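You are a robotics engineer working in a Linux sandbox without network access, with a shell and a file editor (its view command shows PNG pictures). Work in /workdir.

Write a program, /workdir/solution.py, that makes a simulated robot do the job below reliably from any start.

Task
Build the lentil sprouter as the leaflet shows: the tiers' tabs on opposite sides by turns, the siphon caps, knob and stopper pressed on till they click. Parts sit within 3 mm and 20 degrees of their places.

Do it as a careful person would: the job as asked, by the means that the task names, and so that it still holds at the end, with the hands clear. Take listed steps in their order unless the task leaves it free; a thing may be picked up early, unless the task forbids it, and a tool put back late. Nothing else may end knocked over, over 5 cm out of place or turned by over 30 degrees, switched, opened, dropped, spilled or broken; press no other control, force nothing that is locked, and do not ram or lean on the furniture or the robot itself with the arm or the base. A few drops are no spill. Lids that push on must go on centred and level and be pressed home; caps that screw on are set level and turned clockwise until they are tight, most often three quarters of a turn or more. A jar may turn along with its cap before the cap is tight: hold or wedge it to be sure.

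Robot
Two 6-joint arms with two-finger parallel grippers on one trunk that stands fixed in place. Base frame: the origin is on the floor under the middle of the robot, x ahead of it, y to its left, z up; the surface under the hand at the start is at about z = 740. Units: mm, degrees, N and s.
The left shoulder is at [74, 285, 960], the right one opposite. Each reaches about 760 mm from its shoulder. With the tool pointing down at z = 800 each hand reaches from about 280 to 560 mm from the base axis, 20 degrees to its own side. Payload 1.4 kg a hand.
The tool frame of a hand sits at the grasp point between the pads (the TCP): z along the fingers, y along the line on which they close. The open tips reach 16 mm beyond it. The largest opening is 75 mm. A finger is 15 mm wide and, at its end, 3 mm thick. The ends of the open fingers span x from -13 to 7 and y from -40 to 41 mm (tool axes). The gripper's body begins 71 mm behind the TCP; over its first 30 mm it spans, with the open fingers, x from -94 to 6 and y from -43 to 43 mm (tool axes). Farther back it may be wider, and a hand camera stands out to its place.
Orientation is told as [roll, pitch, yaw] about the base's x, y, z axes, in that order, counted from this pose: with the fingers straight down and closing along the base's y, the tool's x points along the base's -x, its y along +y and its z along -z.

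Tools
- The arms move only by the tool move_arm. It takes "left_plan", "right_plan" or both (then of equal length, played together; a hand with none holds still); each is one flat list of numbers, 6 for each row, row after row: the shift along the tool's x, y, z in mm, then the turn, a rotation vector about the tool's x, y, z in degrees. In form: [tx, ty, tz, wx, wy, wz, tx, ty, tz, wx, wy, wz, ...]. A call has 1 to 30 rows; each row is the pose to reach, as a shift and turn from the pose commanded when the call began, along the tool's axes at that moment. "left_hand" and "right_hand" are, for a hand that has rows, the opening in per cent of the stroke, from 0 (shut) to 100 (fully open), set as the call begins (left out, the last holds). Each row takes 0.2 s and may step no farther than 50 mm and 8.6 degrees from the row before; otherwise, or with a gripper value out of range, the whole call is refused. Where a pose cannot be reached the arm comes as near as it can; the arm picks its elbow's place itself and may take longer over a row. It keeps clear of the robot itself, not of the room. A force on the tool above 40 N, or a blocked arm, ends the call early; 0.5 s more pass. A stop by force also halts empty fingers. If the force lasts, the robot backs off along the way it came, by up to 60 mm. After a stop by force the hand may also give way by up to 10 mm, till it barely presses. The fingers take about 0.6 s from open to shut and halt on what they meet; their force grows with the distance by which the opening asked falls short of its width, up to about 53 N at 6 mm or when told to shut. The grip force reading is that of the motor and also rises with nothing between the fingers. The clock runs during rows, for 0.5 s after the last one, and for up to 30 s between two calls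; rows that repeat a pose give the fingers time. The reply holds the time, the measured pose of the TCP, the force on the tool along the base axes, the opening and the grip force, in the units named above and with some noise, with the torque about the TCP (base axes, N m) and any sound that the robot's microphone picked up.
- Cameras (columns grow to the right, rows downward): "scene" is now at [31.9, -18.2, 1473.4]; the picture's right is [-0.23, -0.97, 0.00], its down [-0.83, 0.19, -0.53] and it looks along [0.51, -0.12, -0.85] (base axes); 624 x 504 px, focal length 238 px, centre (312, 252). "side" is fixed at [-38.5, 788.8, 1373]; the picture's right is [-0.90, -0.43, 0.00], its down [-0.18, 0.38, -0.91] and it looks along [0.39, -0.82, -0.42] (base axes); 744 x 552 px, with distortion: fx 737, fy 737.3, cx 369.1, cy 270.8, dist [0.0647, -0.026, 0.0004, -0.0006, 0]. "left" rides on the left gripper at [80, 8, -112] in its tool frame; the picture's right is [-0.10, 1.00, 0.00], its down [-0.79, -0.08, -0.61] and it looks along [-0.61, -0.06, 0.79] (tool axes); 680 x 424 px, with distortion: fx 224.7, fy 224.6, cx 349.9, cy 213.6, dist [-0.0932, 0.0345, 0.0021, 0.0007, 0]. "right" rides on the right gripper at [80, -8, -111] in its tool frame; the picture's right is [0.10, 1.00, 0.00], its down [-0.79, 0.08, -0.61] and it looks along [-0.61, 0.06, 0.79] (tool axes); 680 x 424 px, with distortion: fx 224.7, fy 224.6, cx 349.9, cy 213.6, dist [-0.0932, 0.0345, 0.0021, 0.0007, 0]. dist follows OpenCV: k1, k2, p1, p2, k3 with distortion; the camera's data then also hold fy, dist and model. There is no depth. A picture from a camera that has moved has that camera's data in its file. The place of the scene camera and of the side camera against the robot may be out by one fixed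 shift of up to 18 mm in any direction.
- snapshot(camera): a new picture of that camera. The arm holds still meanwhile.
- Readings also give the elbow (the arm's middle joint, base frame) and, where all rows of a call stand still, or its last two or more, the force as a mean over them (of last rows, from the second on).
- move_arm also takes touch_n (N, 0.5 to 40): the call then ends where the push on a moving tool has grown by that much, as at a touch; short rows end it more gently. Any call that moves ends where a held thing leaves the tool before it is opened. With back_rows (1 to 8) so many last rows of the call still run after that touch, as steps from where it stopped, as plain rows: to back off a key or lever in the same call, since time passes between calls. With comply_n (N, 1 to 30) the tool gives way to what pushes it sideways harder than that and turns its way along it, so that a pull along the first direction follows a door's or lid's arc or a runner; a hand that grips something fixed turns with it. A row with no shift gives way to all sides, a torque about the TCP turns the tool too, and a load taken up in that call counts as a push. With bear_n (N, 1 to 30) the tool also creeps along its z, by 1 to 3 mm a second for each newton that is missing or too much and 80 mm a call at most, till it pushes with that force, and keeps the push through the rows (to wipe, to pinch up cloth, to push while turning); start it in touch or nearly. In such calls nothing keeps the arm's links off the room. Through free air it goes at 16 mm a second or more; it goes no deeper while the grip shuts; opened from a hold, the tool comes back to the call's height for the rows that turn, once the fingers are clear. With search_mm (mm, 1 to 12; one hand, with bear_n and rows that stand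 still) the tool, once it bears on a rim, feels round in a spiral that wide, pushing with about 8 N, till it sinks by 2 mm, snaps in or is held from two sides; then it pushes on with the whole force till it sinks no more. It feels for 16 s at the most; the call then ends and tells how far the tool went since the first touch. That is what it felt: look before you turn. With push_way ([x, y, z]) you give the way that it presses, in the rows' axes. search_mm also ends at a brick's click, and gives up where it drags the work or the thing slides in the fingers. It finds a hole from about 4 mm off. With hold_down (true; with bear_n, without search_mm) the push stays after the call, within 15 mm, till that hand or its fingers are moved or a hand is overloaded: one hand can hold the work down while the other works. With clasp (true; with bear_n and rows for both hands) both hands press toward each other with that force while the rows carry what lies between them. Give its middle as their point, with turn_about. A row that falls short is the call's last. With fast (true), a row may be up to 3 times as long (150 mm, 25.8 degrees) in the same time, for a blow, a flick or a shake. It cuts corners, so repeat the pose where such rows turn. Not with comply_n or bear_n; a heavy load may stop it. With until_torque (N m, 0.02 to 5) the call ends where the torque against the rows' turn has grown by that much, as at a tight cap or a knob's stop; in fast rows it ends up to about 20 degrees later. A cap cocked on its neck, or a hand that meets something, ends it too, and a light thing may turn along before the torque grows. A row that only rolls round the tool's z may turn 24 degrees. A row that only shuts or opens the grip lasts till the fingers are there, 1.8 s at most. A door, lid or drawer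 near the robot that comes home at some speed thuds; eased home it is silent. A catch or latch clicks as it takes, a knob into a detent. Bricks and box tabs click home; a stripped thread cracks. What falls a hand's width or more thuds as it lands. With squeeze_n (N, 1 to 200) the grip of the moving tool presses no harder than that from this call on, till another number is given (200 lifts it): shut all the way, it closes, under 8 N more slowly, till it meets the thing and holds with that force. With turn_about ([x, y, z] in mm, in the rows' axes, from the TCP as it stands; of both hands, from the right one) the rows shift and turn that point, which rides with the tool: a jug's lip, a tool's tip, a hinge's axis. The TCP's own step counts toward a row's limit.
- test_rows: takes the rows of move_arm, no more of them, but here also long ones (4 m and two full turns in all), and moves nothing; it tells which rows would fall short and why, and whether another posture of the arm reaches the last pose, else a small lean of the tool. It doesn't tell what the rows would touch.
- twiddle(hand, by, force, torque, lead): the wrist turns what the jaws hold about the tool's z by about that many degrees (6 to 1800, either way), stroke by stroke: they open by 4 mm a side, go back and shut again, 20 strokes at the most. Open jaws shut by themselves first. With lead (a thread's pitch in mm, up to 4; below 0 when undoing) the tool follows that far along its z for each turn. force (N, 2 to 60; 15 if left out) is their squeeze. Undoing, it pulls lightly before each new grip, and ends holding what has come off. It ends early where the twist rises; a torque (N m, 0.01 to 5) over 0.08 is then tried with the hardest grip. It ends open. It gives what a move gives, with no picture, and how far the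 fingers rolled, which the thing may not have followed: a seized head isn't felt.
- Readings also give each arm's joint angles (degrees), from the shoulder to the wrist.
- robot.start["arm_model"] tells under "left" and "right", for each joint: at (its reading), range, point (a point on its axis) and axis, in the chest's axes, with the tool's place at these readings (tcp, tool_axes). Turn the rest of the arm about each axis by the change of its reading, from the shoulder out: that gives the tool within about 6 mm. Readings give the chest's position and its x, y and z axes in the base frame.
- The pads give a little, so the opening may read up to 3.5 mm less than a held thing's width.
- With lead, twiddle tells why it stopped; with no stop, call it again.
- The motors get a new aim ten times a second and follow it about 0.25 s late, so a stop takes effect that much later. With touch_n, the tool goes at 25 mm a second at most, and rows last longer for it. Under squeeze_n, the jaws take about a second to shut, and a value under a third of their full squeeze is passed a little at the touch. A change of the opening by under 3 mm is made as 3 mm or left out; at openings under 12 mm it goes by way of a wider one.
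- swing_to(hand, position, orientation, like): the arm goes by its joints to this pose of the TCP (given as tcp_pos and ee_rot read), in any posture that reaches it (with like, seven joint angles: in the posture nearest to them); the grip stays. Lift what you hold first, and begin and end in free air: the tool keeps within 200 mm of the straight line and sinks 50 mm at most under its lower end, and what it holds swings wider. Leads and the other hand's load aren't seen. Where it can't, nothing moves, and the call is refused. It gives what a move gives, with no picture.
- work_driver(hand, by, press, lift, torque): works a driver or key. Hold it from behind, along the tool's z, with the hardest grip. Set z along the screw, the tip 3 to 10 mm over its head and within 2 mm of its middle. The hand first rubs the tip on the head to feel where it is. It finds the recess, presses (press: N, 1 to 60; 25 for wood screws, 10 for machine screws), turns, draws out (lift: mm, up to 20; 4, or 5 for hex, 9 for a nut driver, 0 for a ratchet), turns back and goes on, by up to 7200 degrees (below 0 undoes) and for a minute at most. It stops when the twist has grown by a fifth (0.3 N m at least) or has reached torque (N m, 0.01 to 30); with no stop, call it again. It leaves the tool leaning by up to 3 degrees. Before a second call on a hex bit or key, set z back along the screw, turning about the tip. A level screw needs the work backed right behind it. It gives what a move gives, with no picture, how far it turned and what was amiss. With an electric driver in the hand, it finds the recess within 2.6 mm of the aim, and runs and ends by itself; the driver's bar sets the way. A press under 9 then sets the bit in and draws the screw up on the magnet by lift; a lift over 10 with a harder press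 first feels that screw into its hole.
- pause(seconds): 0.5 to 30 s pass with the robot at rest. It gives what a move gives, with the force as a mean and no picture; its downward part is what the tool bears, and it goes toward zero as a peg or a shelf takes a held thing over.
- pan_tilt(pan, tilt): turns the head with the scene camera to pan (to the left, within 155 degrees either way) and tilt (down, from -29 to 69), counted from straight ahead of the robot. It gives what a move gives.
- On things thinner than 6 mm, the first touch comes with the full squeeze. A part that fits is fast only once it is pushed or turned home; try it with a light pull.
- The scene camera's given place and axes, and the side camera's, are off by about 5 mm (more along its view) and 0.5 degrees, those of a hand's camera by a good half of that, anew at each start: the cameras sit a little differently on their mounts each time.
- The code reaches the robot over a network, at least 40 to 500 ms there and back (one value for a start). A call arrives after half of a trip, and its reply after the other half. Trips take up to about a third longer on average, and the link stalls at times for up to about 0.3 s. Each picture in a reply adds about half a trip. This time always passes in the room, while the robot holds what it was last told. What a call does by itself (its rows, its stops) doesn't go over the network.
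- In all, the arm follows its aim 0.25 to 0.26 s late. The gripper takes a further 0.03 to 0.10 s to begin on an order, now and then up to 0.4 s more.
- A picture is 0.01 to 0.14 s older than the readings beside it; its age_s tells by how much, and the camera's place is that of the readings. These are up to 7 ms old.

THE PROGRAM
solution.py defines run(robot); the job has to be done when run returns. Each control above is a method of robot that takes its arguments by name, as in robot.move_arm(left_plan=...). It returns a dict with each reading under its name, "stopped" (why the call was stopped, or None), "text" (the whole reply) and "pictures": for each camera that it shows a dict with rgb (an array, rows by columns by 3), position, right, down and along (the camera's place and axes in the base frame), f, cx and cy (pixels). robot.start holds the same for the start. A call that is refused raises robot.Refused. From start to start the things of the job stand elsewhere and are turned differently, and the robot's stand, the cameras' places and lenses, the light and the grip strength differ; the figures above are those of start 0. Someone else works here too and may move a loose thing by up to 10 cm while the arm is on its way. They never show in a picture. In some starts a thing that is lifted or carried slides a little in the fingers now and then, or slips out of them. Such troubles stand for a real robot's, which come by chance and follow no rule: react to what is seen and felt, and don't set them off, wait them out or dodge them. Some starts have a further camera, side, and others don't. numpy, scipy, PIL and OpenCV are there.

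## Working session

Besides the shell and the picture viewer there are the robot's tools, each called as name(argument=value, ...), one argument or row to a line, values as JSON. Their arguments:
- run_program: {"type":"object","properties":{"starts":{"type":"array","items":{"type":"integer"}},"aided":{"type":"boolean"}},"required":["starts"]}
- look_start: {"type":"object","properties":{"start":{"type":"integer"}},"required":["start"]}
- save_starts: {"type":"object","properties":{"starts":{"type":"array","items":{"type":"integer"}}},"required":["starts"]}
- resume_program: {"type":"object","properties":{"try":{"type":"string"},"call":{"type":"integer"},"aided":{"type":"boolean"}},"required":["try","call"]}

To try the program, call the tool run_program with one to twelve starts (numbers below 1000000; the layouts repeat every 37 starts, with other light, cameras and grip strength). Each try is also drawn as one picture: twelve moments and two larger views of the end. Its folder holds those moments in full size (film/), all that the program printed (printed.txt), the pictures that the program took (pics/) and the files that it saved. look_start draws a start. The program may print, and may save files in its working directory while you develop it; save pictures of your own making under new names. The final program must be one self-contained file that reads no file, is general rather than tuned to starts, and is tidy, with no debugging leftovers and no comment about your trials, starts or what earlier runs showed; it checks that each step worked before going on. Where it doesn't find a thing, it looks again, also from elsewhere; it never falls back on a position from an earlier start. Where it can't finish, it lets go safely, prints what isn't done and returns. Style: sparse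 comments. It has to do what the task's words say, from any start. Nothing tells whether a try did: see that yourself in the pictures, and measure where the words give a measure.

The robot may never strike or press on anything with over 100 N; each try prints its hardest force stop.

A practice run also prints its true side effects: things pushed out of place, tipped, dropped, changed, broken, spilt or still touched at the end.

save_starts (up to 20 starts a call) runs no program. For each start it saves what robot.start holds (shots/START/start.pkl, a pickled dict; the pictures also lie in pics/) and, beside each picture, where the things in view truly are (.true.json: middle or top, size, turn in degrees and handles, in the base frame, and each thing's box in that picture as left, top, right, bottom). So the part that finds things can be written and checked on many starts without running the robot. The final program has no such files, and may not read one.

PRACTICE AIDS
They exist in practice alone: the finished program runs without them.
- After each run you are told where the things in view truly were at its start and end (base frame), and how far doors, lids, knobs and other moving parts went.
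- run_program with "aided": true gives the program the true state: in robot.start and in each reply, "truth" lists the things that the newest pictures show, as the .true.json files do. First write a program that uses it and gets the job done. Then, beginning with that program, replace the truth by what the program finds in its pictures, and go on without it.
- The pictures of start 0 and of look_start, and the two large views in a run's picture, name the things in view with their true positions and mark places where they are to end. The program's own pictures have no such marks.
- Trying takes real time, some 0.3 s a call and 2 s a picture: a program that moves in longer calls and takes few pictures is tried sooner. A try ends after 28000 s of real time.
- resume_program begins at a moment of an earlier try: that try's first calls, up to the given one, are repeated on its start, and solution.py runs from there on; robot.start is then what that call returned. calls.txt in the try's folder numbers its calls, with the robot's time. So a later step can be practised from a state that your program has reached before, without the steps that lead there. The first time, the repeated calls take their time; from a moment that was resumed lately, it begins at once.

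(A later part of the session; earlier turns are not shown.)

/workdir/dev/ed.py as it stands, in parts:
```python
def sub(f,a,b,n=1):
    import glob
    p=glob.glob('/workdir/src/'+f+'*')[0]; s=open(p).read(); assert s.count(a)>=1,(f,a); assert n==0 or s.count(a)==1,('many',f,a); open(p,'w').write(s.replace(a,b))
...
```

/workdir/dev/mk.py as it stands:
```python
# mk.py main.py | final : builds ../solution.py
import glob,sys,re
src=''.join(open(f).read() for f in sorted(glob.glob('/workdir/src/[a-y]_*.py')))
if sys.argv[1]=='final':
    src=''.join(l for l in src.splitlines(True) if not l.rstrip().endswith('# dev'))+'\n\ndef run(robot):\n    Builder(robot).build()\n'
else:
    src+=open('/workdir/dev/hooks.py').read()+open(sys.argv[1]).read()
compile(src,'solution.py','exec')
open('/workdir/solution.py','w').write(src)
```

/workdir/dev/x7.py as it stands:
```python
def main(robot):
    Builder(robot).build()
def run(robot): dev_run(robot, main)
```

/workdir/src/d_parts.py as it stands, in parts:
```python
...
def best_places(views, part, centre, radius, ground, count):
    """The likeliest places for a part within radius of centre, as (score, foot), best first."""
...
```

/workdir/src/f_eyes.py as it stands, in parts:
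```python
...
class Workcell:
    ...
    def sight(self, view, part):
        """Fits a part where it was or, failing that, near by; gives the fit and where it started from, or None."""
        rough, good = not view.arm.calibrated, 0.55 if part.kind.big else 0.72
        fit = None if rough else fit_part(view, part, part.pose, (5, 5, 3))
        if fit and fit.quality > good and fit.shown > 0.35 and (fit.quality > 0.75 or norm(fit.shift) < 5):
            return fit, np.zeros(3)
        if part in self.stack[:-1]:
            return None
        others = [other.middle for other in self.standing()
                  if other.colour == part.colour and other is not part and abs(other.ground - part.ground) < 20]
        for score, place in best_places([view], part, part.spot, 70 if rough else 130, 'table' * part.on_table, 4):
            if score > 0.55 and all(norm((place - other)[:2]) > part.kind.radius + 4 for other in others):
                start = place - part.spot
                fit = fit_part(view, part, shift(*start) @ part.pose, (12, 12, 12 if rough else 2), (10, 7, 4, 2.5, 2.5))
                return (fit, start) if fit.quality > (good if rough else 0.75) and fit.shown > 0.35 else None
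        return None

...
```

```bash
cd /workdir; cat src/g_hands.py src/h_build.py
```

```text
# ---------------------------------------------------------------- handling

RISE = 40.0
TURNS = np.arange(-180, 180, 10.0)


def pinch(top, yaw, lean, depth):
    """The tool pose whose fingertips lie about the plumb line through top and reach down by depth."""
    pose = tool_pose(top, yaw, lean) @ shift(0, 0, 3 - TIP)
    return lifted(pose, top[..., 2] - depth - carry(pose, finger_piece(0, 1, 0))[..., 2].min(-1))


def holds(part):
    """The ways to take a part as it stands or lies, as tool poses in its own axes."""
    kind = part.kind
    if part.upright:
        yaw, lean, side = grid(TURNS, np.arange(-5, 56, 5), (-1, 1) if kind.wall else (0,))
        top = np.array([0, 0, kind.hold_top])
        if kind.wall:
            # The flat pads have to lie evenly on the curved wall.
            back = (kind.hold_depth - 6) / 2 * (np.tan(np.radians(42 - lean)) - np.tan(np.radians(lean)))
            top = top + (side * (kind.wall + 1.7))[:, None] * heading(yaw + 90) - back[:, None] * heading(yaw)
        return pinch(top, yaw, lean, kind.hold_depth)
    axis = part.attitude[:3, 2]
    yaw, lean = grid(bearing(axis) + np.array([0, 180]), np.arange(-30, 49, 6))
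    return inverse(part.pose) @ pinch(part.middle + 1.5 * axis, yaw, lean, kind.radius - 1.5)


class Handler(Workcell):
    def use(self, arm):
        if self.active is not arm:
            self.park(self.active)
            self.active = arm
        if not arm.calibrated:
            self.survey(arm)

    def inspect(self, arm, part):
        """Close looks until it is known how the part lies and is turned."""
        tried, hollow = [], 0.0
        for _ in range(4):
            poses, distance, swing, lean, room = self.viewpoints(arm, part.middle, (200, 230, 260, 300, 350), (8, 16))
            if not len(poses):
                break
            merit = np.minimum(room, 25) * 6 - distance / 2 - np.abs(swing) / 5 - self.bad_luck(poses)
            if part.upright:
                merit -= np.maximum(lean, 10)
            else:
                facing = (origin(poses @ arm.mount) - part.middle) @ part.attitude[:3, 2] / distance
                merit += 150 * np.minimum(np.abs(facing), 0.7)
            for earlier in tried:
                merit += np.minimum(np.abs(swing - earlier), 45) * 2
            tried.append(swing[np.argmax(merit)])
            self.travel(arm, poses[np.argmax(merit)], None if arm.held or arm.gap > 20 else STROKE)
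            view = self.look(arm)
            if not part.mark:
                return False
            if part.seen is not view:
                continue
            if not part.upright:
                hollow += self.open_end(view, part)
                if hollow < -0.6:
                    part.put(resting(part.kind, part.spot, bearing(-part.attitude[:3, 2]), 90), (2, 2, 0.2))
                if abs(hollow) > 0.6:
                    return True
            elif part.built or not part.kind.hole or self.find_turn(view, part) is not None:
                return True
        return False

    def look_over(self, arm, target):
        """Two steep views of a place, from different sides."""
        views = []
        for swing_wish in (-35, 35):
            poses, distance, swing, lean, room = self.viewpoints(arm, target, (210, 250, 300, 350), (8, 16))
            if len(poses):
                merit = np.minimum(room, 25) * 6 - distance / 2 - np.abs(swing - swing_wish) - 2 * np.maximum(lean, 5)
                self.travel(arm, poses[np.argmax(merit - self.bad_luck(poses))], STROKE)
                views.append(self.look(arm))
        return views

    def locate(self, part):
        arm, top = self.main, self.stack[-1]
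        self.use(arm)
        for _ in range(3):
            if part.mark and self.inspect(arm, part):
                return
            part.mark = None
            views = self.look_over(arm, top.middle) if top.built else []
            if part.last_spot is not None and norm((part.last_spot - top.middle)[:2]) > 60:
                views += self.look_over(arm, np.append(part.last_spot[:2], TABLE))
            self.find(views + self.survey(arm), [other for other in self.parts if not other.built])
        raise Failed(f'the {part.name} is not to be found')

    def bad_luck(self, poses):
        """A cost for poses like those at which something went wrong."""
        cost = np.zeros(len(poses))
        for goal in self.bad_goals:
            near = norm(origin(poses - goal)) < 40
            cost += 60 * near * (np.trace(poses[:, :3, :3] @ goal[:3, :3].T, axis1=1, axis2=2) > 1 + 2 * np.cos(0.4))
        return cost

    def rate(self, arm, poses, part):
        """How easily the hand takes or leaves a part at each tool pose; minus infinity where it can't."""
        keys = np.round(1000 * poses.reshape(-1, 16) + 0.123).astype(int)
        _, first, spread = np.unique(keys, axis=0, return_index=True, return_inverse=True)
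        unique = poses.reshape(-1, 4, 4)[first]
        merit = np.full(len(unique), -np.inf)
        reach = arm.room(unique, lifted(unique, RISE))
        for batch in np.array_split(np.flatnonzero(reach > 0), 1 + len(unique) // 1000):
            if len(batch):
                room = np.min([self.clearance(arm, lifted(unique[batch], height), gap, [part]) for height, gap in
                               ((0, part.kind.width), (0, part.kind.opening), (RISE / 2, part.kind.opening))], 0)
                merit[batch] = np.where(room > 1.5, 60 * np.log(np.clip(room, 1, 14)), -np.inf)
                merit[batch] += 20 * np.log(np.minimum(reach[batch], 15) + 2)
        merit -= self.bad_luck(unique)
        return merit[spread.ravel()].reshape(poses.shape[:-2])

    def choose(self, arm, part, targets, costs):
        """The best hold by which the part can be taken and left at one of the targets, and its merit."""
        ways = holds(part)
        picks = part.pose @ ways
        own = part.distance(carry(picks, hand_balls(part.kind.opening)[0])) - hand_balls(part.kind.opening)[1]
        merit = self.rate(arm, picks, part) + np.where(own.min(-1) > 2, 8 * np.minimum(own.min(-1), 5), -np.inf)
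        ways, merit = ways[np.isfinite(merit)], merit[np.isfinite(merit)]
        if not len(ways):
            return -np.inf, None
        lean = -np.degrees(np.arcsin(np.clip(ways[:, 2, 0], -1, 1)))
        merit -= part.upright * np.abs(lean - 12) * (0.4 if part.kind.big else 1.0)
        total = merit + self.rate(arm, targets[:, None] @ ways, part) - costs[:, None]
        target, way = np.unravel_index(np.argmax(total), total.shape)
        log('choose', arm.name, part.name, len(ways), 'merit %.0f of %.0f, cost %.0f' % (merit[way], total.max(), costs[target]), 'lean %.0f' % -np.degrees(np.arcsin((part.pose @ ways[way])[2, 0])), arm.joints(part.pose @ ways[way]), arm.joints(targets[target] @ ways[way]))  # dev
        return total.max(), ways[way]

    def take(self, arm, part, hold):
        kind, planned = part.kind, part.pose
        self.travel(arm, lifted(planned @ hold, RISE), kind.opening, then=planned @ hold)
        for height in (kind.hold_depth + 5, 0):
            self.look(arm)
            if not part.mark or norm(origin(part.pose - planned)) > 8:
                raise Failed(f'the {part.name} has been moved')
            goal = shift(*origin(part.pose - planned)) @ lifted(planned @ hold, height)
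            arm.lower(goal, pace=6)
            if norm(origin(arm.pose - goal)) > 1.5:
                arm.lower(goal)
            if arm.pose[2, 3] > goal[2, 3] + 4:
                raise Failed(f'something is in the way of the {part.name}')
        self.look(arm)
        pose = part.pose if part.mark else planned
        arm.set_gap(0, 4)
        if not kind.width / 2 < arm.gap < kind.width + 3:
            raise Failed(f'the fingers missed the {part.name}')
        arm.held, arm.grip = part, inverse(arm.pose) @ pose
        arm.grip[1, 3] = inverse(hold)[1, 3]
        part.mark, part.built = None, False
        log('grip', part.name, to_twist(hold @ arm.grip))  # dev
        self.rise(arm, RISE)

    def aim(self, arm, targets, costs):
        """The best of the targets for the part in the hand."""
        merit = self.rate(arm, targets @ inverse(arm.grip), arm.held) - costs
        if not np.isfinite(merit.max()):
            raise Failed(f'there is no way to put the {arm.held.name} down')
        return targets[np.argmax(merit)]

    def measure_load(self, arm, view):
        """Where the part truly hangs in the fingers."""
        part = arm.held
        self.cover(view, part)
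        pose = arm.pose @ arm.grip
        if part.kind is TIER:
            view.hide(carry(pose, TAB), 3)
        if part.kind.big:
            fit = fit_part(view, part, pose, (3, 3, 5, 1.5, 1.5), (12, 8, 5, 2.5, 2.5))
        else:
            # Only the ends are of use: the flanks lie against the fingers or mirror what is below.
            across = arm.pose[:3, 1]
            fit = Fit(view, [carry(pose, part.kind.body)], part.colour, (0.5, 0.5, 5), (10, 6, 3, 2.5), 80,
                      usable=lambda points: np.abs((points - origin(pose)) @ across) < 0.55 * part.kind.radius)
        log('  held', part.name, type(fit).__name__, 'shown %.2f q %.2f' % (fit.shown, fit.quality), fit.shift, fit.tilt)  # dev
        if fit.quality > (0.5 if part.kind.big else 0.7):
            arm.grip = inverse(arm.pose) @ fit.motion @ pose

    def let_go(self, arm):
        part, pose = arm.held, arm.pose @ arm.grip
        arm.set_gap(part.kind.opening, 4)
        arm.held = None
        return pose

    def sites(self, part, count=8):
        """Free places on the table that the main arm reaches with ease."""
        spots = self.room.cells[::3, ::3].reshape(-1, 3) + [0, 0, 6]
        reach = norm((spots - origin(self.main.base))[:, :2])
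        spots = spots[(reach > 220) & (reach < 560) & self.room.on_table(spots, part.kind.radius + 30)]
        free = np.min([self.room.distance(spots)] + [other.distance(spots) for other in self.standing()
                                                      if other is not part], 0) - part.kind.radius
        merit = np.minimum(free, 90) - np.abs(norm((spots - origin(self.main.base))[:, :2]) - 350) / 3
        merit[free < 15] = -np.inf
        sites = []
        while len(sites) < count and np.isfinite(merit.max()):
            sites.append((*spots[np.argmax(merit), :2], TABLE, merit.max()))
            merit[norm(spots - spots[np.argmax(merit)]) < 45] = -np.inf
        return np.reshape(sites, (-1, 4))

    def table_targets(self, part, upright):
        """Poses on the table, with their costs; a lying part is to be stood up, or else laid to suit that."""
        sites = self.sites(part)
        if not len(sites):
            raise Failed('there is no free place on the table')
        index, yaw, tilt = grid(range(len(sites)), TURNS, (0,) if upright else (12, 18, 24, 90))
        sites = sites[index.astype(int)]
        costs = -sites[:, 3] / 2 + np.where(tilt < 90, 2 * tilt, 300)
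        outward = bearing(sites[:, :3] - origin(self.main.base))
        costs += (tilt == 90) * np.abs(wrap(yaw + 180 - outward)) * 2
        return resting(part.kind, sites, yaw, tilt), costs

    def set_down(self, arm, target):
        part = arm.held
        self.travel(arm, lifted(target @ inverse(arm.grip), RISE), then=target @ inverse(arm.grip))
        self.look(arm)
        tool = target @ inverse(arm.grip)
        arm.go(lifted(tool, 22))
        arm.lower(lifted(tool, -12), 4, 2)
        log('set down', origin(arm.pose @ arm.grip - target)); side(self, part.name)  # dev
        if arm.pose[2, 3] > tool[2, 3] + 12:
            raise Failed(f'something is in the way under the {part.name}')
        pose = self.let_go(arm)
        middle, axis = origin(pose @ shift(z=part.kind.height / 2)), pose[:3, 2]
        if axis[2] > 0.8:
            part.put(shift(*pose[:2, 3], TABLE) @ turn(Z, bearing(pose[:3, 0])))
        else:
            part.put(resting(part.kind, np.append(middle[:2], TABLE), bearing(axis), 90))
        self.rise(arm, RISE)
        side(self, part.name)  # dev

    def rearrange(self, part):
        """Stands a part up, or moves it to where the main arm can work with it."""
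        targets, costs = self.table_targets(part, part.upright)
        for arm in sorted(self.arms, key=lambda arm: arm is not self.main):
            merit, hold = self.choose(arm, part, targets, costs)
            if np.isfinite(merit):
                self.use(arm)
                self.take(arm, part, hold)
                return self.set_down(arm, self.aim(arm, targets, costs))
        raise Failed(f'neither hand can take the {part.name}')

    def fetch(self, part, seats, costs):
        """Takes a part into the main hand so that it can be left at one of the seats on the stack.

        Where that can't be done as the part lies, it is only rearranged, and this gives False.
        """
        if part.upright:
            merit, hold = self.choose(self.main, part, shift(*self.stack[-1].mark.point) @ seats, costs)
            if np.isfinite(merit):
                self.take(self.main, part, hold)
                return True
        self.rearrange(part)
        return False


# ---------------------------------------------------------------- the job

TRIES = 6
# Push fits: where the foot of the part enters (x, z on what takes it), and how far it then sinks.
FITS = {CAP: (24.0, 29.5, 19.5), KNOB: (0.0, 24.0, 14.0), STOPPER: (35.0, 20.5, 9.0)}


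class Builder(Handler):
    def __init__(self, robot):
        super().__init__(robot)
        self.done, self.doubts = 0, []

    def take_stock(self):
        self.get_bearings()
        self.main = self.active = min(self.arms, key=lambda arm: norm(self.bowl.middle - origin(arm.base)))
        views = self.survey(self.main)
        self.find(views, self.parts)
        self.review(views)
        self.room.heights[:] = np.inf
        for view in views:
            self.room.carve(view, 800)
        self.room.find_table()
        self.room.update(self.parts)
        for part in self.parts[1:5]:
            for view in views if part.mark else ():
                self.find_turn(view, part)

    def access(self, spot):
        """How well the other parts could be taken, each in its turn, with the stack growing at spot."""
        total = 0
        for part, height in zip(self.parts[1:], (50, 86, 122, 158, 158, 158, 158, 182, 200)):
            self.parts[0] = Part('stack', Kind(68, height, [(68, 0)], (0, 0, 0)), None)
            self.parts[0].put(shift(*spot))
            if part.mark:
                total += np.clip(self.rate(self.main, part.pose @ holds(part), part).max(), 0, 190)
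        self.parts[0] = self.bowl
        return total

    def place_bowl(self):
        """Brings the bowl nearer if it stands where the arm is too stretched for fine work."""
        arm, bowl = self.main, self.bowl
        self.locate(bowl)

        def strain(spot):
            return 1.5 * max(norm((spot - origin(arm.base))[:2]) - 460, 0)

        if strain(bowl.spot) > 100:
            spots = self.sites(bowl)[:, :3]
            gains = np.array([self.access(spot) - strain(spot) for spot in spots]) - self.access(bowl.spot) + strain(bowl.spot)
            log('bowl sites', spots, gains)  # dev
            if (gains > 60).any():
                targets, costs = shift(*spots[gains > 60].T) @ bowl.attitude, -gains[gains > 60]
                merit, hold = self.choose(arm, bowl, targets, costs)
                if np.isfinite(merit):
                    self.take(arm, bowl, hold)
                    self.set_down(arm, self.aim(arm, targets, costs))
                    self.locate(bowl)
        bowl.built = True

    def hover(self, seats, costs, back=0.0):
        """Holds the load over the best of the seats on the stack's top part, and sees that this is still there."""
        arm, top = self.main, self.stack[-1]
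        for _ in range(3):
            before = shift(*top.mark.point)
            seat = self.aim(arm, before @ seats, costs)
            tool = seat @ inverse(arm.grip)
            above = lifted(shift(*-back * heading(bearing(tool[:3, 0]))) @ tool, RISE)
            self.travel(arm, above, then=tool)
            view = self.look(arm)
            if top.seen is not view:
                if not self.inspect(arm, top):
                    raise Failed(f'the {top.name} is not in sight')
                if norm(top.mark.point - origin(before)) < 3:
                    self.travel(arm, above, then=tool)
                    view = self.look(arm)
            if norm(top.mark.point - origin(before)) < 8:
                self.measure_load(arm, view)
                return shift(*top.mark.point) @ inverse(before) @ seat, view
        raise Failed('the stack does not stay in its place')

    def find_way_in(self, entry, sink, play):
        """Pokes about entry, always where the opening is likeliest to be, until the held part sinks in."""
        arm = self.main
        arm.clicked = False
        offsets = np.column_stack(grid(np.arange(-7, 7.1, 0.5), np.arange(-7, 7.1, 0.5), [0]))
        chance = np.exp(-norm(offsets) / 1.2)
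        covers = norm(offsets[:, None] - offsets) < play
        for _ in range(12):
            goal = shift(*offsets[np.argmax(covers @ chance)]) @ entry @ inverse(arm.grip)
            for height in (13, 8, 4):
                if height < arm.pose[2, 3] - goal[2, 3] + 4:
                    arm.go(lifted(goal, height), 6)
            arm.lower(lifted(goal, -sink - 3), 4, 2)
            reached = origin(arm.pose @ arm.grip - entry)
            if -4 < reached[2] < -0.8 and not arm.held.kind.big:
                arm.lower(lifted(arm.pose, -sink - 3), 10, 2)
                reached = origin(arm.pose @ arm.grip - entry)
            log('poke', offsets[np.argmax(covers @ chance)], reached)  # dev
            if reached[2] < (-3.5 if arm.held.kind.big else -4.5) or arm.clicked:
                return
            chance *= 1 - 0.85 * (norm((offsets - reached)[:, :2]) < play)
            arm.go(lifted(arm.pose, max(9 - reached[2], 5)))
        raise Failed(f'the {arm.held.name} does not go in')

    def straighten(self, middle):
        """Nested parts have play: slides the top one, whose middle this is, toward the bowl's axis."""
        arm = self.main
        way = (self.bowl.mark.point - middle) * [1, 1, 0]
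        goal = shift(*way * min(1, 3 / (norm(way) + 1e-9))) @ arm.pose
        for _ in range(3):
            if norm(origin(arm.pose - goal)[:2]) > 0.7:
                arm.go(goal)
        log('straighten', way, origin(arm.pose - goal))  # dev

    def is_nested(self, part, seat):
        if norm(part.mark.point - origin(seat)) > 10:
            return False
        self.cover(part.seen, part)
        fit = fit_part(part.seen, part, part.pose, (3, 3, 3, 3, 3))
        miss = origin(fit.motion @ part.pose - seat)
        log('nested', miss, 'tilt', fit.tilt, 'q %.2f' % fit.quality, 'yaw %.1f of %.1f' % (part.yaw, bearing(seat[:3, 0]))); side(self, part.name, self.stack[-1].name, 'bowl')  # dev
        return norm(fit.tilt) < 2 and norm(miss) < 4.5 and abs(wrap(part.yaw - bearing(seat[:3, 0]))) < 7

    def stack_on(self, part):
        arm, beneath = self.main, self.stack[-1]
        yaw = self.room.depth - 90 if beneath is self.bowl else beneath.yaw + (0 if part is self.lid else 180)
        place = shift(z=beneath.kind.height - NEST) @ turn(Z, yaw)
        # Where the wrist can't turn far enough, the part is set on at another turn and taken again.
        seats, costs = place @ turn(Z, TURNS), np.where(TURNS == 0, 0, 100 + np.abs(TURNS))
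        for _ in range(7):
            self.locate(part)
            if self.is_nested(part, shift(*beneath.mark.point) @ place):
                part.built = True
                return self.stack.append(part)
            if self.fetch(part, seats, costs):
                seat, _ = self.hover(seats, costs)
                save_state(self, 'over_' + part.name.split()[0])  # dev
                self.find_way_in(lifted(seat, NEST), NEST, 2.0)
                self.straighten(origin(arm.pose @ arm.grip))
                seat[:2, 3] = self.let_go(arm)[:2, 3]
                part.put(seat, (3, 3, 0.5))
                self.rise(arm, RISE)
        raise Failed(f'the {part.name} does not sit right')

    def press_on(self, part):
        base = self.stack[-1]
        x, z, sink = FITS[part.kind]
        for _ in range(7):
            self.locate(part)
            if part.upright and not part.on_table and norm((part.mark.point - origin(base.pose @ shift(x)))[:2]) < 4.5:
                if not any(self.press_top(part) for _ in range(3)):
                    self.doubts.append(f'the {part.name} was pressed hard, but no click was heard')
                part.built = True
            elif self.fetch(part, base.attitude @ shift(x, 0, z - sink) @ turn(Z, TURNS), 0 * TURNS):
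                self.push_in(part)
            if part.built:
                side(self, part.name, base.name)  # dev
                return
        raise Failed(f'the {part.name} does not click on')

    def push_in(self, part):
        arm, base = self.main, self.stack[-1]
        x, z, sink = FITS[part.kind]
        seat, view = self.hover(base.attitude @ shift(x, 0, z - sink) @ turn(Z, TURNS), 0 * TURNS, 8)
        hole = self.find_turn(view, base) if part.kind is CAP else None
        entry = lifted(seat, sink)
        log('entry', None if hole is None else hole - origin(base.pose @ shift(x, 0, z)))  # dev
        entry[:3, 3] = origin(base.pose @ shift(x, 0, z)) if hole is None else hole
        self.entry = entry; save_state(self, 'over_' + part.name.split()[-1])  # dev
        self.find_way_in(entry, sink, 1.5)
        if not arm.clicked:
            arm.push(30, sink)
        log('pushed', arm.clicked, origin(arm.pose @ arm.grip - entry))  # dev
        part.built = arm.clicked
        if part.built:
            self.straighten(base.mark.point + origin(arm.pose @ arm.grip - entry))
        slid = (self.let_go(arm) - entry)[:3, 3] * [1, 1, 0]
        base.put(base.pose, (2, 2, 0.4))
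        part.put(shift(*slid - [0, 0, sink]) @ entry, (3, 3, 3))
        self.rise(arm, RISE)

    def press_top(self, part):
        """Presses a part home with the shut fingertips; tells whether it clicked."""
        arm, top = self.main, origin(part.pose @ shift(z=part.kind.height))
        yaw, lean = grid(TURNS, np.arange(0, 51, 5))
        poses = tool_pose(top, yaw, lean) @ shift(-1 + 5.5 * ramp(lean, 0, 5), 0, -TIP)
        goal = poses[np.argmax(self.rate(arm, poses, part) - lean)]
        self.travel(arm, lifted(goal, RISE), 0, then=goal)
        self.look(arm)
        arm.go(lifted(goal, 20))
        arm.clicked = False
        arm.lower(lifted(goal, -12), 4, 2)
        arm.push(36, 20)
        log('pressed top', arm.clicked, origin(arm.pose - goal))  # dev
        arm.go(lifted(arm.pose, 30), 8)
        return arm.clicked

    def add_cap(self):
        """A cap that has gone astray is dealt with first, lest it be built in."""
        loose = [cap for cap in self.caps if not cap.built]
        self.press_on(min(loose, key=lambda cap: (bool(cap.mark), cap.on_table, bool(cap.mark) and not cap.upright)))

    def free_hand(self):
        """Backs off from what the hand was doing, and puts down what it holds."""
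        arm = self.active
        if self.clearance(arm, arm.pose, arm.gap) < 25:
            self.rise(arm, RISE)
        if arm.held:
            upright = (arm.pose @ arm.grip)[2, 2] > 0.9
            self.set_down(arm, self.aim(arm, *self.table_targets(arm.held, upright)))

    def withdraw(self):
        self.free_hand()
        self.park(self.active)

    def persist(self, step):
        """Tries a step until it works; False if it doesn't."""
        for attempt in range(TRIES):
            try:
                if attempt:
                    self.free_hand()
                step()
                return True
            except (Failed, ValueError, cv2.error) as trouble:
                print(f'Trouble: {trouble}.')
                log('TROUBLE', trouble, '' if isinstance(trouble, Failed) else traceback.format_exc()); side(self, *[p.name for p in self.parts if not p.mark], 'xx')  # dev
                if self.last_goal is not None:
                    self.bad_goals.append(self.last_goal)
        return False

    def steps(self):
        yield 'finding the parts', self.take_stock
        yield 'placing the bowl', self.place_bowl
        for tier in self.tiers:
            yield f'stacking the {tier.name}', partial(self.stack_on, tier)
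            yield f'pressing a cap into the {tier.name}', self.add_cap
        yield 'putting the lid on', partial(self.stack_on, self.lid)
        for part in self.knob, self.stopper:
            yield f'pressing the {part.name} on', partial(self.press_on, part)

    def build(self):
        names, steps = zip(*self.steps())
        while self.done < len(steps) and self.persist(steps[self.done]):
            log('DONE', names[self.done])  # dev
            self.done += 1
            save_state(self, 'done%d' % self.done)  # dev
        if not self.persist(self.withdraw):
            print('The hand could not be drawn back.')
        for doubt in self.doubts:
            print(f'Not sure: {doubt}.')
        print('Not done: ' + ', '.join(names[self.done:]) + '.' if self.done < len(steps) else 'The sprouter is built.')
```

```bash
cd /workdir; cat dev/hooks.py dev/lib.py dev/res.py dev/t3.py dev/ed.py
```

```text
# dev hooks
import pickle, sys, time, traceback
np.set_printoptions(precision=2, suppress=True, linewidth=220)
_LOG = [None]; _T = [0.0, 0]
def log(*a):
    print('%3d %6.1f' % (_T[1], _T[0]), *a, file=_LOG[0], flush=True)
class Spy:
    def __init__(s, robot):
        s.r = robot; s.start = robot.start; s.Refused = robot.Refused; s.calls = []; s.truth = robot.start.get('truth')
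        _LOG[0] = open('out.txt', 'w')
    def __getattr__(s, name):
        def call(**kw):
            r = getattr(s.r, name)(**kw); _T[1] += 1; _T[0] = r.get('time_s', _T[0])
            if r.get('truth') is not None: s.truth = r['truth']
            s.calls.append((name, kw, {k: (v if k != 'pictures' else {c: {a: b for a, b in p.items() if a != 'rgb'} for c, p in v.items()}) for k, v in r.items()}))
            return r
        return call
    def save(s):
        pickle.dump(({k: v for k, v in s.start.items() if k != 'pictures'}, s.calls), open('calls.pkl', 'wb'))
def save_state(cell, tag):
    robot = cell.robot; cell.robot = None; seen = [p.seen for p in cell.parts]; field = cell.room.field; cell.room.field = None
    for a in cell.arms: a.robot = None
    for p in cell.parts: p.seen = None
    class P(pickle.Pickler):
        def persistent_id(s, o): return o.__name__ if isinstance(o, type) and o.__name__ in globals() and globals()[o.__name__] is o and o.__module__ == Part.__module__ else next((k for k in ('BOWL','TIER','LID','CAP','KNOB','STOPPER') if globals()[k] is o), None)
    with open('state_%03d_%s.pkl' % (_T[1], tag), 'wb') as f: P(f).dump(cell)
    cell.robot = robot; cell.room.field = field
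    for a in cell.arms: a.robot = robot
    for p, s in zip(cell.parts, seen): p.seen = s
def load_state(path, robot=None):
    class U(pickle.Unpickler):
        def persistent_load(s, k): return globals()[k]
    cell = U(open(path, 'rb')).load(); cell.robot = robot; cell.room.build(cell.room.heights)
    for p in cell.parts: p.__dict__.setdefault('ground', TABLE)
    _T[1] = int(path.split('state_')[1][:3])
    for a in cell.arms:
        a.robot = robot; a.clicked = False
        if robot and a.name + '_tcp_pos' in robot.start: a.note(robot.start)
    return cell
def dev_run(robot, main):
    spy = Spy(robot); t = time.process_time()
    try: main(spy)
    except Exception: print(traceback.format_exc()[-900:]); log(traceback.format_exc())
    spy.save(); print('calls', _T[1], 'time', _T[0], 'cpu', round(time.process_time() - t))
def tr(cell, *names):
    for t in cell.robot.truth or []:
        if any(all(w in t['name'] for w in n.split()) for n in names) and not ('lid' in names and 'knob' in t['name'] and 'knob' not in names): log('TRUTH', t['name'], np.array(t['centre']) - ('tier' in t['name']) * 10 * heading(t['yaw']), 'yaw', t['yaw'], 'tilt', t['tilt'], t['foot_top_z'])
def side(cell, *names):
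    if cell.robot.truth is None: return
    cell.robot.snapshot(camera='side' if 'side' in cell.robot.start['pictures'] else 'scene'); tr(cell, *names)
import glob,os,pickle,sys
for f in sorted(glob.glob('/workdir/src/[a-y]_*.py')): exec(compile(open(f).read(),f,'exec'))
np.set_printoptions(precision=2,suppress=True,linewidth=200)
import json
def load(f):
    p=json.load(open(f[:-4]+'.json')); p['rgb']=cv2.imread(f)[:,:,::-1].copy(); return p
def show(v,pts=(),box=None,sc=3,gain=150,rot=True,txt=''):
    im=np.clip(v.rgb[:,:,::-1]*gain,0,255).astype('uint8'); im=cv2.resize(im,None,fx=sc,fy=sc,interpolation=cv2.INTER_CUBIC)
    for k,c in enumerate(pts):
        c=np.asarray(c)
        if len(c)==0: continue
        if c.shape[-1]==3: c=v.pixels(c)
        for p in (c+0.5)*sc: cv2.circle(im,(int(p[0]),int(p[1])),1,[(255,255,0),(255,0,255),(0,255,255),(255,255,255)][k%4],-1 if sc>2 else 1)
    if box is not None:
        u,w,h=box; im=cv2.getRectSubPix(im,(int(w*sc),int(h*sc)),(float(np.clip(u[0],0,680)*sc),float(np.clip(u[1],0,424)*sc)))
    im=im[::-1,::-1].copy() if rot else im
    cv2.putText(im,txt,(3,14),0,.5,(255,255,255)); return im
def tile(ims,cols,out='/workdir/dev/a.png'):
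    ims=list(ims)
    while len(ims)%cols: ims.append(ims[0]*0)
    cv2.imwrite(out,np.vstack([np.hstack(ims[i:i+cols]) for i in range(0,len(ims),cols)]))
def log(*a): print(*a)
def true_feet(things):
    out={}
    for t in things:
        n=t['name']; c=np.array(t['centre'],float); c[2]=t['foot_top_z'][0]
        k=[k for k in ('green','yellow','orange spr','bowl','sprouter lid','siphon','knob','stopper') if k in n]
        if not k: continue
        k={'orange spr':'orange','sprouter lid':'lid','siphon':'cap'}.get(k[-1],k[-1])
        if 'tier' in n: c-=10*heading(t['yaw'])
        out.setdefault(k,[]).append((c,t['yaw'],t['tilt']))
    return out
_log=log
exec(open('/workdir/dev/hooks.py').read()); log=_log
def quiet():
    global log; log=lambda *a:None
def vw(cell,f,gap=75):
    arm=[a for a in cell.arms if f.endswith(a.name+'.png')][0]
    v=View(load(f),arm.tint); v.arm,v.q,v.gap=arm,arm.read_joints(v.pose@inverse(arm.mount)),gap; v.pose=arm.camera(v.q,arm.errors); return v
def state_view(path):
    """The state and the hand picture taken last before it."""
    c=load_state(glob.glob('/workdir/runs/'+path+'*')[0]); arm=c.main; d=os.path.dirname(glob.glob('/workdir/runs/'+path+'*')[0])
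    best=min(sorted(glob.glob(d+'/pics/*_%s.json'%arm.name)),key=lambda g:norm(np.array(json.load(open(g))['position'])-origin(arm.read@arm.mount)))
    v=vw(c,best[:-5]+'.png',arm.gap); v.pose=arm.pose@from_twist(arm.errors[12:])@arm.mount; v.file=best
    return c,arm,v
def pic_at(run,call):
    """The picture file of a snapshot call (1-based, as in the log)."""
    d=glob.glob('/workdir/runs/%s*'%run)[0]; st,calls=pickle.load(open(d+'/calls.pkl','rb'))
    first=int(open(d+'/out.txt').readline().split()[0]); n,kw,r=calls[call-1-(first if first>3 else 0)]; cam=kw['camera']; p=np.array(r['pictures'][cam]['position'])
    fs=[g for g in sorted(glob.glob(d+'/pics/*_%s.json'%cam)) if norm(np.array(json.load(open(g))['position'])-p)<0.06 and int(os.path.basename(g)[:3])>=call]
    return fs[0][:-5]+'.png'
def crops(run,calls,box=(330,215,200,150),sc=3,cols=2):
    ims=[]
    for k in calls:
        f=pic_at(run,k); im=cv2.getRectSubPix(cv2.imread(f),box[2:],box[:2])[::-1,::-1]; im=cv2.resize(im,None,fx=sc,fy=sc,interpolation=cv2.INTER_CUBIC)
        cv2.putText(im,'%d %s'%(k,os.path.basename(f)),(3,14),0,.5,(255,255,255)); ims.append(im)
    tile(ims,cols)
# res.py RUNPREFIX : verdicts from the last truth in the logs (aided) and the troubles
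exec(open('/workdir/dev/lib.py').read())
for d in sorted(glob.glob('/workdir/runs/%s*'%sys.argv[1])):
    L=open(d+'/out.txt').read().split('\n')
    pokes=''; 
    for l in L:
        w=l.split()
        if len(w)>2 and w[2]=='poke': pokes+='p'
        if len(w)>2 and w[2]=='pushed': pokes+='!' if w[3]=='True' else '?'
        if len(w)>2 and w[2]=='DONE': pokes+=' '
        if len(w)>2 and w[2]=='grip': pokes+='g'
        if len(w)>2 and w[2]=='TROUBLE': pokes+='T'
    print('==',os.path.basename(d),pokes.strip())
    for l in L:
        w=l.split()
        if len(w)>2 and (w[2] in ('TROUBLE','MOVED','STOPPED','NOT','TEST') or (w[2]=='HEARD' and w[3]!='snap') or l.split()[2:4]==['pressed','top']): print('  ',' '.join(w[:1]+w[2:])[:150])
        if len(w)>2 and w[2]=='held':
            v=np.array(l[l.index('[')+1:l.index(']')].split(),float); q=float(w[w.index('q')+1])
            if norm(v)>3.5 or q<0.6: print('  ',' '.join(w[:1]+w[2:]))
exec(open('lib.py').read())
for run in sys.argv[1:]:
    d=glob.glob('../runs/'+run)[0]; st,calls=pickle.load(open(d+'/calls.pkl','rb'))
    for f in sorted(glob.glob(d+'/state_*done*')):
        c=load_state(f); k=int(os.path.basename(f)[6:9])
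        if len(c.stack)<2: continue
        T={}
        for n,kw,r in calls[:k]:
            if r.get('truth'): T.update(true_feet(r['truth']))
        top=c.stack[-1]; key=top.name.split()[0]
        print(run,k,key,'mine',(top.mark.point-c.bowl.mark.point),'true',T[key][0][0]-T['bowl'][0][0])
def sub(f,a,b,n=1):
    import glob
    p=glob.glob('/workdir/src/'+f+'*')[0]; s=open(p).read(); assert s.count(a)>=1,(f,a); assert n==0 or s.count(a)==1,('many',f,a); open(p,'w').write(s.replace(a,b))
def between(f,a,b,new):
    """Replaces from the start of a up to (not including) b."""
    import glob
    p=glob.glob('/workdir/src/'+f+'*')[0]; s=open(p).read(); i=s.index(a); j=s.index(b,i+1) if b else len(s); open(p,'w').write(s[:i]+new+s[j:])
```

```bash
cd /workdir/dev; python - <<'E'
from ed import *
sub('f', """        for score, place in best_places([view], part, part.spot, 70 if rough else 130, 'table' * part.on_table, 4):""",
"""        ground = 'table' if part.on_table else None
        for score, place in best_places([view], part, part.spot, 70 if rough else 130, ground, 4):""")
E
python mk.py x7.py; pip list 2>/dev/null | grep -i -E "flake|lint"; ls ../runs | tail -12; ls ../runs/025_start0 | head -40
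```

```text
023_start10
024_start10
025_start0
025_start1
025_start2
025_start5
026_start11
026_start4
026_start6
026_start7
026_start8
026_start9
calls.pkl
calls.txt
film
film.png
out.txt
pics
printed.txt
solution.py
state_023_done1.pkl
state_026_done2.pkl
state_043_over_green.pkl
state_054_done3.pkl
state_074_over_cap.pkl
state_086_done4.pkl
state_109_over_yellow.pkl
state_120_done5.pkl
state_164_over_cap.pkl
```

run_program(
  starts=[4,7],
  aided=true,
)

```text
start 4: the program ran to its end; ended at 1208 s after 771 calls; force stops 0; side effects: none; picture: runs/027_start4/film.png
truly, at the start (base frame, mm): sprouter catch bowl middle [614.0, -224.0, 765.0], turned -89.0 degrees; green sprouting tier middle [646.0, -396.0, 761.0], turned -9.0 degrees; yellow sprouting tier middle [459.0, 23.0, 761.0], turned 89.0 degrees; orange sprouting tier middle [647.0, -47.0, 761.0], turned 22.0 degrees; sprouter lid middle [470.0, -406.0, 752.0], turned -57.0 degrees; siphon cap middle [521.0, -154.0, 751.0], turned -52.0 degrees; siphon cap middle [451.0, -275.0, 751.0], turned -95.0 degrees; siphon cap middle [545.0, -318.0, 749.0], turned 149.0 degrees; wooden lid knob middle [393.0, -347.0, 754.0], turned -128.0 degrees; filler stopper middle [421.0, -235.0, 752.0], turned -110.0 degrees; vent cap middle [413.0, 153.0, 748.0], turned -89.0 degrees; stuffer crosshead middle [508.0, 214.0, 751.0], turned -85.0 degrees; wing nut middle [416.0, 293.0, 750.0], turned -59.0 degrees; hand wheel middle [604.0, 151.0, 752.0], turned -89.0 degrees
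truly, at the end (base frame, mm): sprouter catch bowl middle [615.0, -225.0, 765.0], turned -89.0 degrees; green sprouting tier middle [615.0, -236.0, 805.0], turned -89.0 degrees; yellow sprouting tier middle [616.0, -216.0, 841.0], turned 90.0 degrees; orange sprouting tier middle [618.0, -237.0, 877.0], turned -86.0 degrees; sprouter lid middle [470.0, -406.0, 752.0], turned -57.0 degrees; siphon cap middle [616.0, -202.0, 841.0], turned -166.0 degrees; siphon cap middle [407.0, -124.0, 751.0], turned -177.0 degrees; wooden lid knob middle [393.0, -347.0, 754.0], turned -128.0 degrees; filler stopper middle [421.0, -235.0, 752.0], turned -110.0 degrees; wing nut middle [415.0, 378.0, 750.0], turned -119.0 degrees; stuffing nozzle middle [445.0, 478.0, 751.0], turned -89.0 degrees; wing nut middle [416.0, 293.0, 750.0], turned -59.0 degrees
Trouble: the siphon cap does not go in.
Trouble: the siphon cap does not go in.
Trouble: the siphon cap slipped out of the fingers.
Trouble: the siphon cap does not go in.
Trouble: the siphon cap does not go in.
Trouble: the siphon cap does not go in.
Not done: pressing a cap into the orange tier, putting the lid on, pressing the knob on, pressing the stopper on.
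calls 771 time 1208.3 cpu 36

start 7: the program ran to its end; ended at 1024 s after 746 calls; force stops 0; side effects: none; picture: runs/027_start7/film.png
truly, at the start (base frame, mm): sprouter catch bowl middle [543.0, 176.0, 765.0], turned -44.0 degrees; green sprouting tier middle [686.0, 61.0, 761.0], turned 10.0 degrees; yellow sprouting tier middle [294.0, 239.0, 761.0], turned 101.0 degrees; orange sprouting tier middle [440.0, 317.0, 761.0], turned 56.0 degrees; sprouter lid middle [592.0, -120.0, 752.0], turned -26.0 degrees; siphon cap middle [394.0, 118.0, 749.0], turned -26.0 degrees; siphon cap middle [446.0, 77.0, 751.0], turned -37.0 degrees; siphon cap middle [565.0, 62.0, 749.0], turned 52.0 degrees; wooden lid knob middle [363.0, 66.0, 754.0], turned -16.0 degrees; filler stopper middle [488.0, 29.0, 752.0], turned -84.0 degrees; hand wheel middle [270.0, 433.0, 752.0], turned -44.0 degrees; stuffer crosshead middle [157.0, 410.0, 751.0], turned -40.0 degrees; stuffer piston middle [234.0, 532.0, 822.0], turned -104.0 degrees
truly, at the end (base frame, mm): sprouter catch bowl middle [480.0, 184.0, 765.0], turned -44.0 degrees; green sprouting tier middle [487.0, 177.0, 805.0], turned -48.0 degrees; yellow sprouting tier middle [470.0, 190.0, 841.0], turned 148.0 degrees; orange sprouting tier middle [487.0, 177.0, 877.0], turned -48.0 degrees; sprouter lid middle [481.0, 185.0, 904.0], turned -47.0 degrees; wooden lid knob middle [481.0, 185.0, 916.0], turned -85.0 degrees; filler stopper middle [505.0, 159.0, 915.0], turned -173.0 degrees; stuffer piston middle [234.0, 532.0, 822.0], turned -104.0 degrees; hand wheel middle [270.0, 433.0, 752.0], turned -44.0 degrees; stuffer crosshead middle [157.0, 410.0, 751.0], turned -40.0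 degrees; stuffer stand middle [92.0, 615.0, 824.0], turned -44.0 degrees; stuffing nozzle middle [-73.0, 553.0, 751.0], turned -44.0 degrees
Trouble: the green tier slipped out of the fingers.
Trouble: the green tier is not to be found.
Trouble: the green tier is not to be found.
Trouble: neither hand can take the siphon cap.
Trouble: neither hand can take the siphon cap.
Trouble: neither hand can take the siphon cap.
Trouble: neither hand can take the siphon cap.
Trouble: there is no free way for the hand.
Trouble: there is no free way for the hand.
Trouble: there is no free way for the hand.
The sprouter is built.
calls 746 time 1023.5 cpu 70
```

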